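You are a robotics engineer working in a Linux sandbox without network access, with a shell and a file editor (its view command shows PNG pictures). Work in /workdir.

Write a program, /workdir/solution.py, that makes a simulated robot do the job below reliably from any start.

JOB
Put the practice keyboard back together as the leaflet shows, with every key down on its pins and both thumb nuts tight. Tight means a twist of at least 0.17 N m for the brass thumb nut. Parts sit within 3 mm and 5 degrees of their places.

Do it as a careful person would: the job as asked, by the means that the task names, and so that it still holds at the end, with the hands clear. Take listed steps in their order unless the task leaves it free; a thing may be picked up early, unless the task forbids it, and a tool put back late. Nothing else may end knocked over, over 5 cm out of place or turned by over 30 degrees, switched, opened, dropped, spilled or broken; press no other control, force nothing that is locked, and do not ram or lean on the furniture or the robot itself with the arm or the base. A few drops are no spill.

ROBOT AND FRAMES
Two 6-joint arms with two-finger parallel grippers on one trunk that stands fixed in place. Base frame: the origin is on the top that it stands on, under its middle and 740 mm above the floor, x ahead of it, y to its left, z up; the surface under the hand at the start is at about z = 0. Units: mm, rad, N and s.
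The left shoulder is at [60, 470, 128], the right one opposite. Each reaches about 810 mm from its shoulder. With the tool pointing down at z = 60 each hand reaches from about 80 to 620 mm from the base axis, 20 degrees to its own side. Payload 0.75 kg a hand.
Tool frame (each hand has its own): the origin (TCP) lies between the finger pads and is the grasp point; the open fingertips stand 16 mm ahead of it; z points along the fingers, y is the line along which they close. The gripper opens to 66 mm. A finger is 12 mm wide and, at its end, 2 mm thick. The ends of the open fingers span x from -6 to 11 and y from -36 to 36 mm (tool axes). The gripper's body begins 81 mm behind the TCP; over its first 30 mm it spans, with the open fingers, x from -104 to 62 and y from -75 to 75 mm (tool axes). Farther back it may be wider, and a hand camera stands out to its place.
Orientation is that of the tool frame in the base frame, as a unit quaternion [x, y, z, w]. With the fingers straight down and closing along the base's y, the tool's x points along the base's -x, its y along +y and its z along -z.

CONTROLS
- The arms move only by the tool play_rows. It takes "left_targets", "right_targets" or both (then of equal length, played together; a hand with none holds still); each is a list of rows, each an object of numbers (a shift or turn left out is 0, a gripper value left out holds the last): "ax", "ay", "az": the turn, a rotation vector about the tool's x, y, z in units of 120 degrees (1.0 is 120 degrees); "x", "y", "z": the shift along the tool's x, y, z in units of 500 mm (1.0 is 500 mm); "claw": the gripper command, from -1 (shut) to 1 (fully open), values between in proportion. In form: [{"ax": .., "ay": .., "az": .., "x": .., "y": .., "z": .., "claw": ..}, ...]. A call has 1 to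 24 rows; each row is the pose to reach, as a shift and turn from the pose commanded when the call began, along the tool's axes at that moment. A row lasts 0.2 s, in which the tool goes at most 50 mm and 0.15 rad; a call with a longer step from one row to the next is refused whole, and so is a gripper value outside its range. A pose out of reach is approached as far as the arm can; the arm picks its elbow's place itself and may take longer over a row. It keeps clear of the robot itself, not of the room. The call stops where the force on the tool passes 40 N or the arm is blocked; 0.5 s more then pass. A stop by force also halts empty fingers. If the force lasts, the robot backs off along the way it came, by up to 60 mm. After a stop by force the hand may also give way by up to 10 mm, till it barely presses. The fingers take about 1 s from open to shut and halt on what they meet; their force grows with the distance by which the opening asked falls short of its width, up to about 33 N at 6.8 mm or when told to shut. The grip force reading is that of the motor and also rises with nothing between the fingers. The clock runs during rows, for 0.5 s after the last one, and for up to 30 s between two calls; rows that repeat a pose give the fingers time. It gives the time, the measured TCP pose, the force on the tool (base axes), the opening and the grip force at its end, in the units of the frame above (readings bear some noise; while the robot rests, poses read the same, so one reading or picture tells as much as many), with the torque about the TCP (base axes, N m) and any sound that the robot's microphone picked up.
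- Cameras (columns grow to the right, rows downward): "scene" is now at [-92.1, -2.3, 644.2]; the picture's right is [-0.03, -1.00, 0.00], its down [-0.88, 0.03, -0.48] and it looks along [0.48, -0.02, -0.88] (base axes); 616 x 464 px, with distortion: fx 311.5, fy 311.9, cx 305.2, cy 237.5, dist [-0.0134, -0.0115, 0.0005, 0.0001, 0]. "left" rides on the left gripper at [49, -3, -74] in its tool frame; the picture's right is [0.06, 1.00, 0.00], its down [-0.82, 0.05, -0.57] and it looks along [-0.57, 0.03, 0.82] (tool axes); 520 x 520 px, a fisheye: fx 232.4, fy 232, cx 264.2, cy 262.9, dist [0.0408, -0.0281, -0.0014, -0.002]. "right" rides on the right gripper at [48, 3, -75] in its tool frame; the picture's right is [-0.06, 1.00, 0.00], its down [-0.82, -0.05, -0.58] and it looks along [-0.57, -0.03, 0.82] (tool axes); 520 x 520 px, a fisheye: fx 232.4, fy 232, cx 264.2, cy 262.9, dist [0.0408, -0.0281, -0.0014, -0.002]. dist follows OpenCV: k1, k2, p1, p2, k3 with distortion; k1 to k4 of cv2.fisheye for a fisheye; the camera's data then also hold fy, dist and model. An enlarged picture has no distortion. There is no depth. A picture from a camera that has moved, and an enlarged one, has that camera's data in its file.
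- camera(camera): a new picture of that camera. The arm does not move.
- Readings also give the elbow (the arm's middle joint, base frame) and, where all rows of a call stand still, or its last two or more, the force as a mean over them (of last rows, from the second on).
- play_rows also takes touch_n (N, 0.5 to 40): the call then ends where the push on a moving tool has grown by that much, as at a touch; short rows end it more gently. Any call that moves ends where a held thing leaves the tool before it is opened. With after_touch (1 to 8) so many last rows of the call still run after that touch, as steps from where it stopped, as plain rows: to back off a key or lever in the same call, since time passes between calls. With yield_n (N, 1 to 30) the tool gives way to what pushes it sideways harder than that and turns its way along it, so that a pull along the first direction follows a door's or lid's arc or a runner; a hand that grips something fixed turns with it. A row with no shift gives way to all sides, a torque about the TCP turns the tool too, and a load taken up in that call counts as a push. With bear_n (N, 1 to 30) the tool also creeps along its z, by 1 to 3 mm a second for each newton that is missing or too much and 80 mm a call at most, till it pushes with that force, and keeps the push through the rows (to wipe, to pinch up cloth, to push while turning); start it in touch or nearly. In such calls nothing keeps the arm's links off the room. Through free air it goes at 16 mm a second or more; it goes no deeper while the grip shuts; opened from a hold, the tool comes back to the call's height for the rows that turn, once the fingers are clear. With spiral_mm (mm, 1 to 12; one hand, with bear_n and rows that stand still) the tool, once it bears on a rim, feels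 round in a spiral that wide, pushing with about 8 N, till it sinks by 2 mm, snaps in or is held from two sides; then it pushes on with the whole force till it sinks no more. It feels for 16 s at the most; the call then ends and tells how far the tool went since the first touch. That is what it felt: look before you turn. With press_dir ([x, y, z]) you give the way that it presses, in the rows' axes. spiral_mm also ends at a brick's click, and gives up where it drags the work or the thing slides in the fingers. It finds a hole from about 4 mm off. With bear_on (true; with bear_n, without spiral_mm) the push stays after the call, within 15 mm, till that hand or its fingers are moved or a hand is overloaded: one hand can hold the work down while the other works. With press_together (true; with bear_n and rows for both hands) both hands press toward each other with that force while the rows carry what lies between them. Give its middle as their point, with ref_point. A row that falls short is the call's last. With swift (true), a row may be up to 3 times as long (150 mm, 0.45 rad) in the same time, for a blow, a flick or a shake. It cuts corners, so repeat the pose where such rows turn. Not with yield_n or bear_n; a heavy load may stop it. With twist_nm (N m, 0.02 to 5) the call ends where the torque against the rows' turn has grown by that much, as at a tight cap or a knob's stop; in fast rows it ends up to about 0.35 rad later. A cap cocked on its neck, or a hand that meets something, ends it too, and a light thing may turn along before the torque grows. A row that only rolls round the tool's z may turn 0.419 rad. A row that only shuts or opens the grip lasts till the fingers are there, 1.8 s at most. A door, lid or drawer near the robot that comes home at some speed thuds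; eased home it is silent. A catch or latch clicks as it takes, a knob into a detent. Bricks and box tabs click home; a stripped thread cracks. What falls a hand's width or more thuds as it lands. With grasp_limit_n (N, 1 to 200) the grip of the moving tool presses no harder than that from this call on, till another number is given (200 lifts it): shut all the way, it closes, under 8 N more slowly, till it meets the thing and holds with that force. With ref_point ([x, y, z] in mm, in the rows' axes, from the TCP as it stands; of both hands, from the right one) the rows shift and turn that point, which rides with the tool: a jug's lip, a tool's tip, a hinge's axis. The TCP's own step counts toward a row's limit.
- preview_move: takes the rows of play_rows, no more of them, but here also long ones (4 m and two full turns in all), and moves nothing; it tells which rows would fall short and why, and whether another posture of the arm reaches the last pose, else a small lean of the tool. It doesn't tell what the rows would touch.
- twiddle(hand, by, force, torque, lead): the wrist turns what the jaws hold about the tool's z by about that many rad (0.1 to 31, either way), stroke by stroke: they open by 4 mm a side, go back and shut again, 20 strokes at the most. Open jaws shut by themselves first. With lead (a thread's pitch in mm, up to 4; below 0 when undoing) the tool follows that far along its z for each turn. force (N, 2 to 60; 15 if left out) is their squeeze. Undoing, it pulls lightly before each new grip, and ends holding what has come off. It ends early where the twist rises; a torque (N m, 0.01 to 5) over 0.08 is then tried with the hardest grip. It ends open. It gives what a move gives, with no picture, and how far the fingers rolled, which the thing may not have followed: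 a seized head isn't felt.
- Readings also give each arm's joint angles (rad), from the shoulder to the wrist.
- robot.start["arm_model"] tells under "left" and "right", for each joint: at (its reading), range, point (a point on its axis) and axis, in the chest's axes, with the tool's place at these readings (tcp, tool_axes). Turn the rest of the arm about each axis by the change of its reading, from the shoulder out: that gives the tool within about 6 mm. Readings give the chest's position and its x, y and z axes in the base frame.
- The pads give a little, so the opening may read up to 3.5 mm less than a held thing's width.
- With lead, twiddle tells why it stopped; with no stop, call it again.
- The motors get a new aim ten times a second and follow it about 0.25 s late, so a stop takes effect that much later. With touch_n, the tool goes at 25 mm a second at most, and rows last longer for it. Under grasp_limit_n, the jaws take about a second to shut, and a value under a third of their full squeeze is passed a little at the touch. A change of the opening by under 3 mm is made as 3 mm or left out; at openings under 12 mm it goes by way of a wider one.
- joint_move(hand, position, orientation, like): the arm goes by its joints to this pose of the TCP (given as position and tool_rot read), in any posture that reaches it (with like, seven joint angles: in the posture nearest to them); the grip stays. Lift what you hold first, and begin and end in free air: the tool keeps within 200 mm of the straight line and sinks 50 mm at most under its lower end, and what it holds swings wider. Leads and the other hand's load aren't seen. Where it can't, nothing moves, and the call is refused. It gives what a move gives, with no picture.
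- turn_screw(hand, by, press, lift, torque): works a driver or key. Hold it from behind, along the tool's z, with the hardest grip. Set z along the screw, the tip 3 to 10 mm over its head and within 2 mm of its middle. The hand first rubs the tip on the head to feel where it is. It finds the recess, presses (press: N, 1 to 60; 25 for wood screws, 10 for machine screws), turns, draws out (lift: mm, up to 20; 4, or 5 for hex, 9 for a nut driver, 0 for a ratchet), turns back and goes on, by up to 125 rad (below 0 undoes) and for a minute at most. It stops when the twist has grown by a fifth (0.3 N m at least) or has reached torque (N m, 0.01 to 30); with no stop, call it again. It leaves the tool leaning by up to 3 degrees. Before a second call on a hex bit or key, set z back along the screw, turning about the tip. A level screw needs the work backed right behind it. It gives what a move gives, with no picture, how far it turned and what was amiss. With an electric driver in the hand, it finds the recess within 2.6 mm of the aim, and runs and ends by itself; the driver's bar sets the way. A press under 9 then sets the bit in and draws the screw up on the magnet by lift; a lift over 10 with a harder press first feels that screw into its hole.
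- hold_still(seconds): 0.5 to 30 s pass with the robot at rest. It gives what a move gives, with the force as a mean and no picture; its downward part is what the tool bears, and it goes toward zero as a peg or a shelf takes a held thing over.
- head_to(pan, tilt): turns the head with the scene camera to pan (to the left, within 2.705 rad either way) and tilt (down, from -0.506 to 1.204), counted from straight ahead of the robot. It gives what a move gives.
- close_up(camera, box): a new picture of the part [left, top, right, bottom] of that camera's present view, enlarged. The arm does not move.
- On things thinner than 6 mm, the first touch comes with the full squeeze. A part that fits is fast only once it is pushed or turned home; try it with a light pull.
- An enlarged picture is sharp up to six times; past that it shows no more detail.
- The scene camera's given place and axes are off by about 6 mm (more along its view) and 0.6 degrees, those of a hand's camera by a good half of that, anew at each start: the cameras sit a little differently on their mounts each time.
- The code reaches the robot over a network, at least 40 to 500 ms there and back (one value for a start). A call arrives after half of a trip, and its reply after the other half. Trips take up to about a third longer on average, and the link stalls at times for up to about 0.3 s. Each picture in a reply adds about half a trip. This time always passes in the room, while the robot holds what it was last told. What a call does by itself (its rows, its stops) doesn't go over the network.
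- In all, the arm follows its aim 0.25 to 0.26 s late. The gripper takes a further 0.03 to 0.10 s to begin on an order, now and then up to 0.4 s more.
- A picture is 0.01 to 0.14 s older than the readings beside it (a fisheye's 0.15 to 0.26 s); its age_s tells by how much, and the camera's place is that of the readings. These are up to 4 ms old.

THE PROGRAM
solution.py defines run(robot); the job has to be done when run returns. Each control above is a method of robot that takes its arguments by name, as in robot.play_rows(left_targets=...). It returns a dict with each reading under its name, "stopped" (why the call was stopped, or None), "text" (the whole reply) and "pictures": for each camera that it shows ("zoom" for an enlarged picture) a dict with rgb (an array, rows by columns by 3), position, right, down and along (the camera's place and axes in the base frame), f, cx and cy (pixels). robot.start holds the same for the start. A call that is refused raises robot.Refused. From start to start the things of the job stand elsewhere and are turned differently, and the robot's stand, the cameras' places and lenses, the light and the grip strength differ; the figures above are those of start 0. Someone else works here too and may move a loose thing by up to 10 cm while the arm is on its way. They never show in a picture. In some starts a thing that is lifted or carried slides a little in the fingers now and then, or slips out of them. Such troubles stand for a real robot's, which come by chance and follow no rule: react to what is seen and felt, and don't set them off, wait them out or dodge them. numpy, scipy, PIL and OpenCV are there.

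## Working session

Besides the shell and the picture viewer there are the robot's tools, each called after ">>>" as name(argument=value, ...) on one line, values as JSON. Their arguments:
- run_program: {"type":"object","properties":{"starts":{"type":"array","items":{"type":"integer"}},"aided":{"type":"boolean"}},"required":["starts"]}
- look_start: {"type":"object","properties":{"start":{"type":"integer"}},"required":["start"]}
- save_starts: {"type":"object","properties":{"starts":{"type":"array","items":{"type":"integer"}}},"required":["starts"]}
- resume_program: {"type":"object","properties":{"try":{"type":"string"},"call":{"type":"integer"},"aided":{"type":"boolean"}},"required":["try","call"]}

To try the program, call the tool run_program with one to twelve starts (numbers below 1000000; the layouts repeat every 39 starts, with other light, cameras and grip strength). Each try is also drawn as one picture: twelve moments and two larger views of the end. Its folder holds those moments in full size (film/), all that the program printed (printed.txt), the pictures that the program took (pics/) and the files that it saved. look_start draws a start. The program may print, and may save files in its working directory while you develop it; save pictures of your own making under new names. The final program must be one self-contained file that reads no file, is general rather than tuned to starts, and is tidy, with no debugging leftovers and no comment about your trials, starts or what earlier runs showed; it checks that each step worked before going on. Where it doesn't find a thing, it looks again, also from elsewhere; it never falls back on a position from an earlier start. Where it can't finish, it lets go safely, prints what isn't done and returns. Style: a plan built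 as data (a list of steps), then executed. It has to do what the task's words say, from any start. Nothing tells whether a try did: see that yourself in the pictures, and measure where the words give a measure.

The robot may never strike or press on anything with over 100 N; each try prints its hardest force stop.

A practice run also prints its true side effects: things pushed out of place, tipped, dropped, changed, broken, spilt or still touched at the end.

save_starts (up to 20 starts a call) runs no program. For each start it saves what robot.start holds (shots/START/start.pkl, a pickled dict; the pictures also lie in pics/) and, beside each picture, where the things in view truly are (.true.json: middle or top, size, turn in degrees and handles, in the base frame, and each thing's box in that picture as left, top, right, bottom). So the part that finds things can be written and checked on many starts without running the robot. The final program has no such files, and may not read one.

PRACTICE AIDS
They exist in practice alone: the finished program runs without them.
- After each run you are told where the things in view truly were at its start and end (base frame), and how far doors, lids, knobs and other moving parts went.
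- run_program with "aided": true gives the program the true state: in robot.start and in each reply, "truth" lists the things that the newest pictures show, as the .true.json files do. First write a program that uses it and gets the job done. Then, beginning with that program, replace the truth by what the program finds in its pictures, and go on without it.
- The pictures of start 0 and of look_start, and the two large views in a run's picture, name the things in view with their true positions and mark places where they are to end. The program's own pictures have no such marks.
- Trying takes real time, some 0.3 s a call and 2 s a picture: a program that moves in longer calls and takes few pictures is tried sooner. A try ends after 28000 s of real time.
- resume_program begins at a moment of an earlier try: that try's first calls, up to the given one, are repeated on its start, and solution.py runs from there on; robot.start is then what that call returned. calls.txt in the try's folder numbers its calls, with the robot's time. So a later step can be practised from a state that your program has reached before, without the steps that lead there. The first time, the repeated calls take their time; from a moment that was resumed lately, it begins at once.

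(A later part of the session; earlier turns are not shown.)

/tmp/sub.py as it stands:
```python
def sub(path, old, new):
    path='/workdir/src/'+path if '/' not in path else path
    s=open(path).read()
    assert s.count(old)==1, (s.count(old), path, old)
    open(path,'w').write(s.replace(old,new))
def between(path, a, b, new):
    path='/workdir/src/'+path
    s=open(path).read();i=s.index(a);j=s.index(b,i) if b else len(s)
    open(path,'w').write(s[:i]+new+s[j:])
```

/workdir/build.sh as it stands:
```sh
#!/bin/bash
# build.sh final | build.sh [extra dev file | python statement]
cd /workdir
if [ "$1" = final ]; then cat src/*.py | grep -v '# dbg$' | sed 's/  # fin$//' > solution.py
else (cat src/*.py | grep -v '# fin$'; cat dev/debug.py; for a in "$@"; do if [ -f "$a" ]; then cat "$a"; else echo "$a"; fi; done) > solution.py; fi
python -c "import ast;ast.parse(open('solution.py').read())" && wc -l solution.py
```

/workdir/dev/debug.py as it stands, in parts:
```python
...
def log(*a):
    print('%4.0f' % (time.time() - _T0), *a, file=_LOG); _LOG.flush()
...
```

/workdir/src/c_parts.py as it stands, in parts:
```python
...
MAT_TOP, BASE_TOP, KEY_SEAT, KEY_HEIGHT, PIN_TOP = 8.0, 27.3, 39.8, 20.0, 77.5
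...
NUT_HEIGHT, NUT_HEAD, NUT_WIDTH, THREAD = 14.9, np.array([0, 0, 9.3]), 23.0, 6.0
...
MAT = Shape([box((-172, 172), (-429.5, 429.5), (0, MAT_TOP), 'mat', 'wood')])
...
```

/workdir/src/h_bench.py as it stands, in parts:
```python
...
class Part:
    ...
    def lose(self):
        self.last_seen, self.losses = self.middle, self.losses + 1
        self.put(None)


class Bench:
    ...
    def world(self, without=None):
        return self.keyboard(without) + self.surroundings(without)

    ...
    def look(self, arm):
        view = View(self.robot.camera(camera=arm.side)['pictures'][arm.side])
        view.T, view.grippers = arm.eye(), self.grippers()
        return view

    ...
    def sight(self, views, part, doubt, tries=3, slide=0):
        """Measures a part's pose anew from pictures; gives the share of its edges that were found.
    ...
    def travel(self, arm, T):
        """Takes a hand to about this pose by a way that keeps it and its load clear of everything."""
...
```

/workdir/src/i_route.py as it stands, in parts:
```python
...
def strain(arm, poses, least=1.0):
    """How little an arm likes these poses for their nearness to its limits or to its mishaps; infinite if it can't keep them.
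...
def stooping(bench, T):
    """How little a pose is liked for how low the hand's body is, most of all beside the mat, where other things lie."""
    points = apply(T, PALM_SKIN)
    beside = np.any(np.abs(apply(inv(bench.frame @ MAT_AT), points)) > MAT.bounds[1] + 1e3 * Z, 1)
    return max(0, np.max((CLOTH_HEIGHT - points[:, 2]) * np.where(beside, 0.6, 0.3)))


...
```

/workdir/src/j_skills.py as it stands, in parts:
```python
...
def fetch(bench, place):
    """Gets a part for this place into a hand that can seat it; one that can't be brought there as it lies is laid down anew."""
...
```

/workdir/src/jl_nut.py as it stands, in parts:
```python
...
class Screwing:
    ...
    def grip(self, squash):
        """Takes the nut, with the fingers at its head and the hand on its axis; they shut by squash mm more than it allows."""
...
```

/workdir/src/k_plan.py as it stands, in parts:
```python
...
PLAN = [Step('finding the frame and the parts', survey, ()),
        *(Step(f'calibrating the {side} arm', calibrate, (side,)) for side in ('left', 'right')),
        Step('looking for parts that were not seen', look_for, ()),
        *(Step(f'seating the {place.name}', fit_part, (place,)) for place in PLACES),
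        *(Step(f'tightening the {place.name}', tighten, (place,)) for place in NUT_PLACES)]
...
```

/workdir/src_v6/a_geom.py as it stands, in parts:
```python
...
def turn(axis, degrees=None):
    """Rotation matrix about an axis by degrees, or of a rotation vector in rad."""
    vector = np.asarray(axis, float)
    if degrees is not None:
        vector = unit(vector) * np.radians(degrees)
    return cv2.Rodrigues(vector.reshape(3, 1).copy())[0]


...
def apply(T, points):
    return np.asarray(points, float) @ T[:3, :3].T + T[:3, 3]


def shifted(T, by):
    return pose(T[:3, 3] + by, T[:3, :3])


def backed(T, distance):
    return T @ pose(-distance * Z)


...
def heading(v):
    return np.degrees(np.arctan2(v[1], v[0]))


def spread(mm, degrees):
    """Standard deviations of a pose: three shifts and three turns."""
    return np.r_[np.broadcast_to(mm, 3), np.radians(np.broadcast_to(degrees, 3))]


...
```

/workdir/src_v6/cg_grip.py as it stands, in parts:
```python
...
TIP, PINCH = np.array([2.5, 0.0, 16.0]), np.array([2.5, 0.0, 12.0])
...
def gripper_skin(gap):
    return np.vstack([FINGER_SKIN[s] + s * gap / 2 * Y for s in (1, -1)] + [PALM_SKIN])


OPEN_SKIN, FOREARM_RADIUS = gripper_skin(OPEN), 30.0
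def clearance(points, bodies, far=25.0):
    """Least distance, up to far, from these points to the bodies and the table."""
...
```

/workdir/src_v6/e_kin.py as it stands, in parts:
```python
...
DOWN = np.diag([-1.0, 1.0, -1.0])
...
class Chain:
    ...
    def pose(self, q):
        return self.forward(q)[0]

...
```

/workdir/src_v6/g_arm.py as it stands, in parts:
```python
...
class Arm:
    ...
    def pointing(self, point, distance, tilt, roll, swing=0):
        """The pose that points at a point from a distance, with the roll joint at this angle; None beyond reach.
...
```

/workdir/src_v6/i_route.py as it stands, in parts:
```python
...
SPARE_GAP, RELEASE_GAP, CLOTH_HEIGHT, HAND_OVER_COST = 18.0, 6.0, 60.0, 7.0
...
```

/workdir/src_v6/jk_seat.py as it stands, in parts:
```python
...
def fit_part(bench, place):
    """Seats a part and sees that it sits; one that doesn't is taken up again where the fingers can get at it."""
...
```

```bash
cd /workdir; python - <<'P'
exec(open('/tmp/sub.py').read())
between('j_skills.py',"    skin = np.vstack([gripper_skin(part.width + SPARE_GAP), apply(part.at","    if not options:",'''    skin = np.vstack([gripper_skin(part.width + SPARE_GAP), apply(part.at, kind.skin)])
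    others, options = [(shape, shifted(T, 25 * Z)) for shape, T in bodies if shape is not MAT], []

    def crowding(T):
        return stooping(bench, T) - clearance(apply(T, skin) + 25 * Z, others)

    for x, y, yaw in product(range(-180, 60, 30), range(-30 if kind.round else 150, 390, 20), range(0, 360, 45)):
        R = turn(Z, yaw) @ rest
        spot = apply(bench.frame, (x, y * arm.chain.sign, MAT_TOP - (kind.skin @ R[2]).min()))
        laid = pose(spot - R @ kind.shape.middle * [1, 1, 0], R)
        tool = laid @ grasp
        if (cost := strain(arm, [tool, shifted(tool, 60 * Z)])) < np.inf:
            if kind.round:
                lean = turn(Z, heading(R[:, 2])) @ turn(Y, FULL_LEANS[1] * np.hypot(*R[:2, 2]))
                again = pose(apply(laid, NUT_HEAD), lean @ DOWN) @ pose(-PINCH)
                cost += min(strain(taker, [again, backed(again, 65)]), 30) + crowding(again)
            options.append((cost + crowding(tool), tool, laid))
''')
P
python /tmp/n3.py | sed 's/  */ /g;s/\[ /[/g;s/\. / /g;s/\.\]/]/g' | cut -c1-260
```

```text
START [274 382 15] [-0 0 -1] | left 33 -45 -> [274 322 21] [1 0.3 0 ] 5s | left 33 -45 -> [214 342 16] [0 0 1] 5s route 0.0 left 0
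START [274 382 15] [-0 0 -1] | left 33 -45 -> [245 282 21] [-0.3 -1 0 ] 5s | left 33 -45 -> [214 342 16] [0 0 1] 5s route 0.0 left 0
START [330 200 15] [-0 -0 -1] | left 33 -45 -> [274 322 21] [1 0.3 -0 ] 6s | left 33 -45 -> [214 342 16] [0 0 1] 5s route 0.0 left 0
START [480 330 15] [0 -0 -1] | left 33 -45 -> [274 322 21] [1 0.3 0 ] 6s | left 33 -45 -> [214 342 16] [0 0 1] 5s route 0.0 left 0
START [215 60 15] [-0 -0 -1] | left 33 -45 -> [274 322 21] [1 0.3 0 ] 6s | left 33 -45 -> [214 342 16] [0 0 1] 5s route 0.0 left 0
START [300 -300 15] [0 0 -1] | right 33 -45 -> [280 -278 20] [0.9 -0.5 -0 ] 6s | right 33 -45 -> [220 -238 16] [0 0 1] 5s | right 0 0 -> [217 2 16] [0 0 1] 7s route 0.0 left 0
START [277 389 20] [0.5 0.9 0 ] | left 33 -45 -> [244 342 16] [0 0 1] 5s route 0.0 left 0
START [323 197 20] [-0.9 -0.5 0 ] | left 33 -45 -> [244 342 16] [0 0 1] 5s route 0.0 left 0
START [484 336 20] [0.5 0.8 0 ] | left 33 -45 -> [244 342 16] [0 0 1] 5s route 0.0 left 0
START [213 67 20] [-0.3 1 0 ] | left -45 33 -> [214 342 16] [0 0 1] 6s route 0.0 left 0
START [301 -307 20] [0.2 -1 0 ] | right 33 -45 -> [220 -238 16] [0 0 1] 5s | right 0 0 -> [218 -58 16] [0 0 1] 7s route 0.0 left 0
START [267 382 20] [-1 -0 0] | left 0 0 -> [214 342 21] [-0 -1 0] 7s | left 33 -45 -> [244 342 16] [0 0 1] 5s route 0.0 left 0
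START [328 207 20] [-0.2 1 0 ] | left 33 -45 -> [244 342 16] [0 0 1] 5s route 0.0 left 0
START [487 334 20] [0.9 0.5 0 ] | left 33 -45 -> [244 342 16] [0 0 1] 5s route 0.0 left 0
START [208 58 20] [-1 -0.2 0 ] | left 0 0 -> [214 342 21] [-0 -1 0] 7s | left 33 -45 -> [244 342 16] [0 0 1] 5s route 0.0 left 0
START [307 -298 20] [0.9 0.3 0 ] | right 33 -45 -> [220 -238 16] [0 0 1] 5s | right 0 0 -> [218 -58 16] [0 0 1] 7s route 0.0 left 0
START [276 389 20] [0.3 1 0 ] | left 33 -45 -> [244 342 16] [0 0 1] 5s route 0.0 left 0
START [336 195 20] [0.7 -0.7 0 ] | left 0 0 -> [214 342 21] [-0 -1 0] 7s | left 33 -45 -> [244 342 16] [0 0 1] 5s route 0.0 left 0
START [484 336 20] [0.6 0.8 0 ] | left 33 -45 -> [244 342 16] [0 0 1] 5s route 0.0 left 0
START [222 58 20] [1 -0.3 0 ] | left 0 0 -> [214 342 21] [-0 -1 0] 7s | left 33 -45 -> [244 342 16] [0 0 1] 5s route 0.0 left 0
START [307 -299 20] [1 0.1 0 ] | right 33 -45 -> [220 -238 16] [0 0 1] 5s | right 0 0 -> [218 -58 16] [0 0 1] 7s route 0.0 left 0
START [269 382 18] [-0.6 -0 0.8] route 0.6 left -27
START [335 201 18] [0.6 0.1 0.8] route 0.6 left -27
START [480 335 18] [0.1 0.6 0.8] route 0.6 left -27
START [214 55 18] [-0.1 -0.6 0.8] route 0.6 left -27
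START [299 -305 18] [-0.2 -0.6 0.8] | right -27 12 -> [218 -58 16] [0 0 1] 7s route 0.0 left 0
START [300 -300 15] [0 0 1] | right 0 0 -> [218 -58 16] [0 0 1] 7s route 0.0 left 0
```

```bash
cd /workdir; cat > dev/nutdrop.py <<'P'
_left, _rng2 = [7], np.random.default_rng(int(time.time()) % 1000)
def _fit(bench, place):
    while _left[0]:
        part = fetch(bench, place); _left[0] -= 1
        arm = part.holder
        bench.sight([bench.look(arm)], part, spread(0.5, 0.5))
        while True:
            spot = apply(bench.frame, (_rng2.uniform(-130, 30), arm.chain.sign * _rng2.uniform(200, 330), _rng2.uniform(45, 90)))
            T = arm.pointing(spot, 12, _rng2.uniform(20, 50), _rng2.uniform(-2.5, 2.5), _rng2.uniform(-90, 90))
            if strain(arm, [T]) < 3 and clearance(apply(T, OPEN_SKIN), bench.world(part)) > 20: break
        bench.travel(arm, T); log('DROP', spot); arm.grip(50); part.lose()
    fit_part(bench, place)
PLAN[21] = PLAN[21]._replace(action=_fit)
P
./build.sh dev/nutdrop.py "RESUME=('035_start211',21,834)"
```

```text
2495 solution.py
```

>>> resume_program(try="035_start211", call=834, aided=true)

```text
start 211: the program ran to its end; ended at 3109 s after 824 calls; force stops 0; side effects: none; picture: runs/036_start211/film.png
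truly, at the start (base frame, mm): red-dot piano key middle [431.0, 242.0, 22.0], turned 180.0 degrees; orange-dot piano key middle [485.0, -282.0, 22.0], turned 0.0 degrees; yellow-dot piano key middle [327.0, -282.0, 22.0], turned 0.0 degrees; green-dot piano key middle [480.0, 242.0, 22.0], turned 180.0 degrees; teal-dot piano key middle [336.0, 242.0, 22.0], turned 180.0 degrees; blue-dot piano key middle [379.0, -282.0, 22.0], turned 0.0 degrees; purple-dot piano key middle [392.0, 242.0, 22.0], turned 180.0 degrees; pink-dot piano key middle [433.0, -282.0, 22.0], turned 0.0 degrees; black piano key middle [290.0, 217.0, 24.0], turned 180.0 degrees; black piano key middle [247.0, 217.0, 24.0], turned 180.0 degrees; black piano key middle [143.0, 181.0, 22.0], turned -69.0 degrees; black piano key middle [282.0, -257.0, 24.0], turned 0.0 degrees; black piano key middle [180.0, -269.0, 24.0], turned 20.0 degrees; cheek block middle [425.0, 388.0, 25.0], turned -90.0 degrees; cheek block middle [501.0, -466.0, 24.0], turned 160.0 degrees; front slat middle [103.0, -33.0, 13.0], turned -100.0 degrees
truly, at the end (base frame, mm): red-dot piano key middle [385.0, 61.0, 54.0], turned -90.0 degrees; orange-dot piano key middle [385.0, 37.0, 54.0], turned -90.0 degrees; yellow-dot piano key middle [385.0, 14.0, 54.0], turned -90.0 degrees; green-dot piano key middle [386.0, -9.0, 54.0], turned -90.0 degrees; teal-dot piano key middle [386.0, -34.0, 54.0], turned -91.0 degrees; blue-dot piano key middle [385.0, -56.0, 54.0], turned -90.0 degrees; purple-dot piano key middle [384.0, -80.0, 54.0], turned -90.0 degrees; pink-dot piano key middle [384.0, -103.0, 54.0], turned -90.0 degrees; black piano key middle [410.0, -71.0, 56.0], turned -90.0 degrees; black piano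 key middle [410.0, 51.0, 56.0], turned -90.0 degrees; black piano key middle [410.0, 23.0, 56.0], turned -90.0 degrees; black piano key middle [410.0, -18.0, 56.0], turned -91.0 degrees; black piano key middle [409.0, -45.0, 56.0], turned -90.0 degrees; cheek block middle [336.0, 86.0, 45.0], turned 90.0 degrees; cheek block middle [335.0, -129.0, 45.0], turned 90.0 degrees; front slat middle [266.0, -21.0, 41.0], turned -90.0 degrees
seating the left thumb nut: the left arm was stopped: stopped in row 8 (left hand): the held thing left the tool; the commanded pose is now the measured one
seating the left thumb nut: the left arm was stopped: stopped in row 10 (left hand): the held thing left the tool; the commanded pose is now the measured one
seating the left thumb nut: the thumb nut is not seen in its place
The keyboard is together and both thumb nuts are tight.
```

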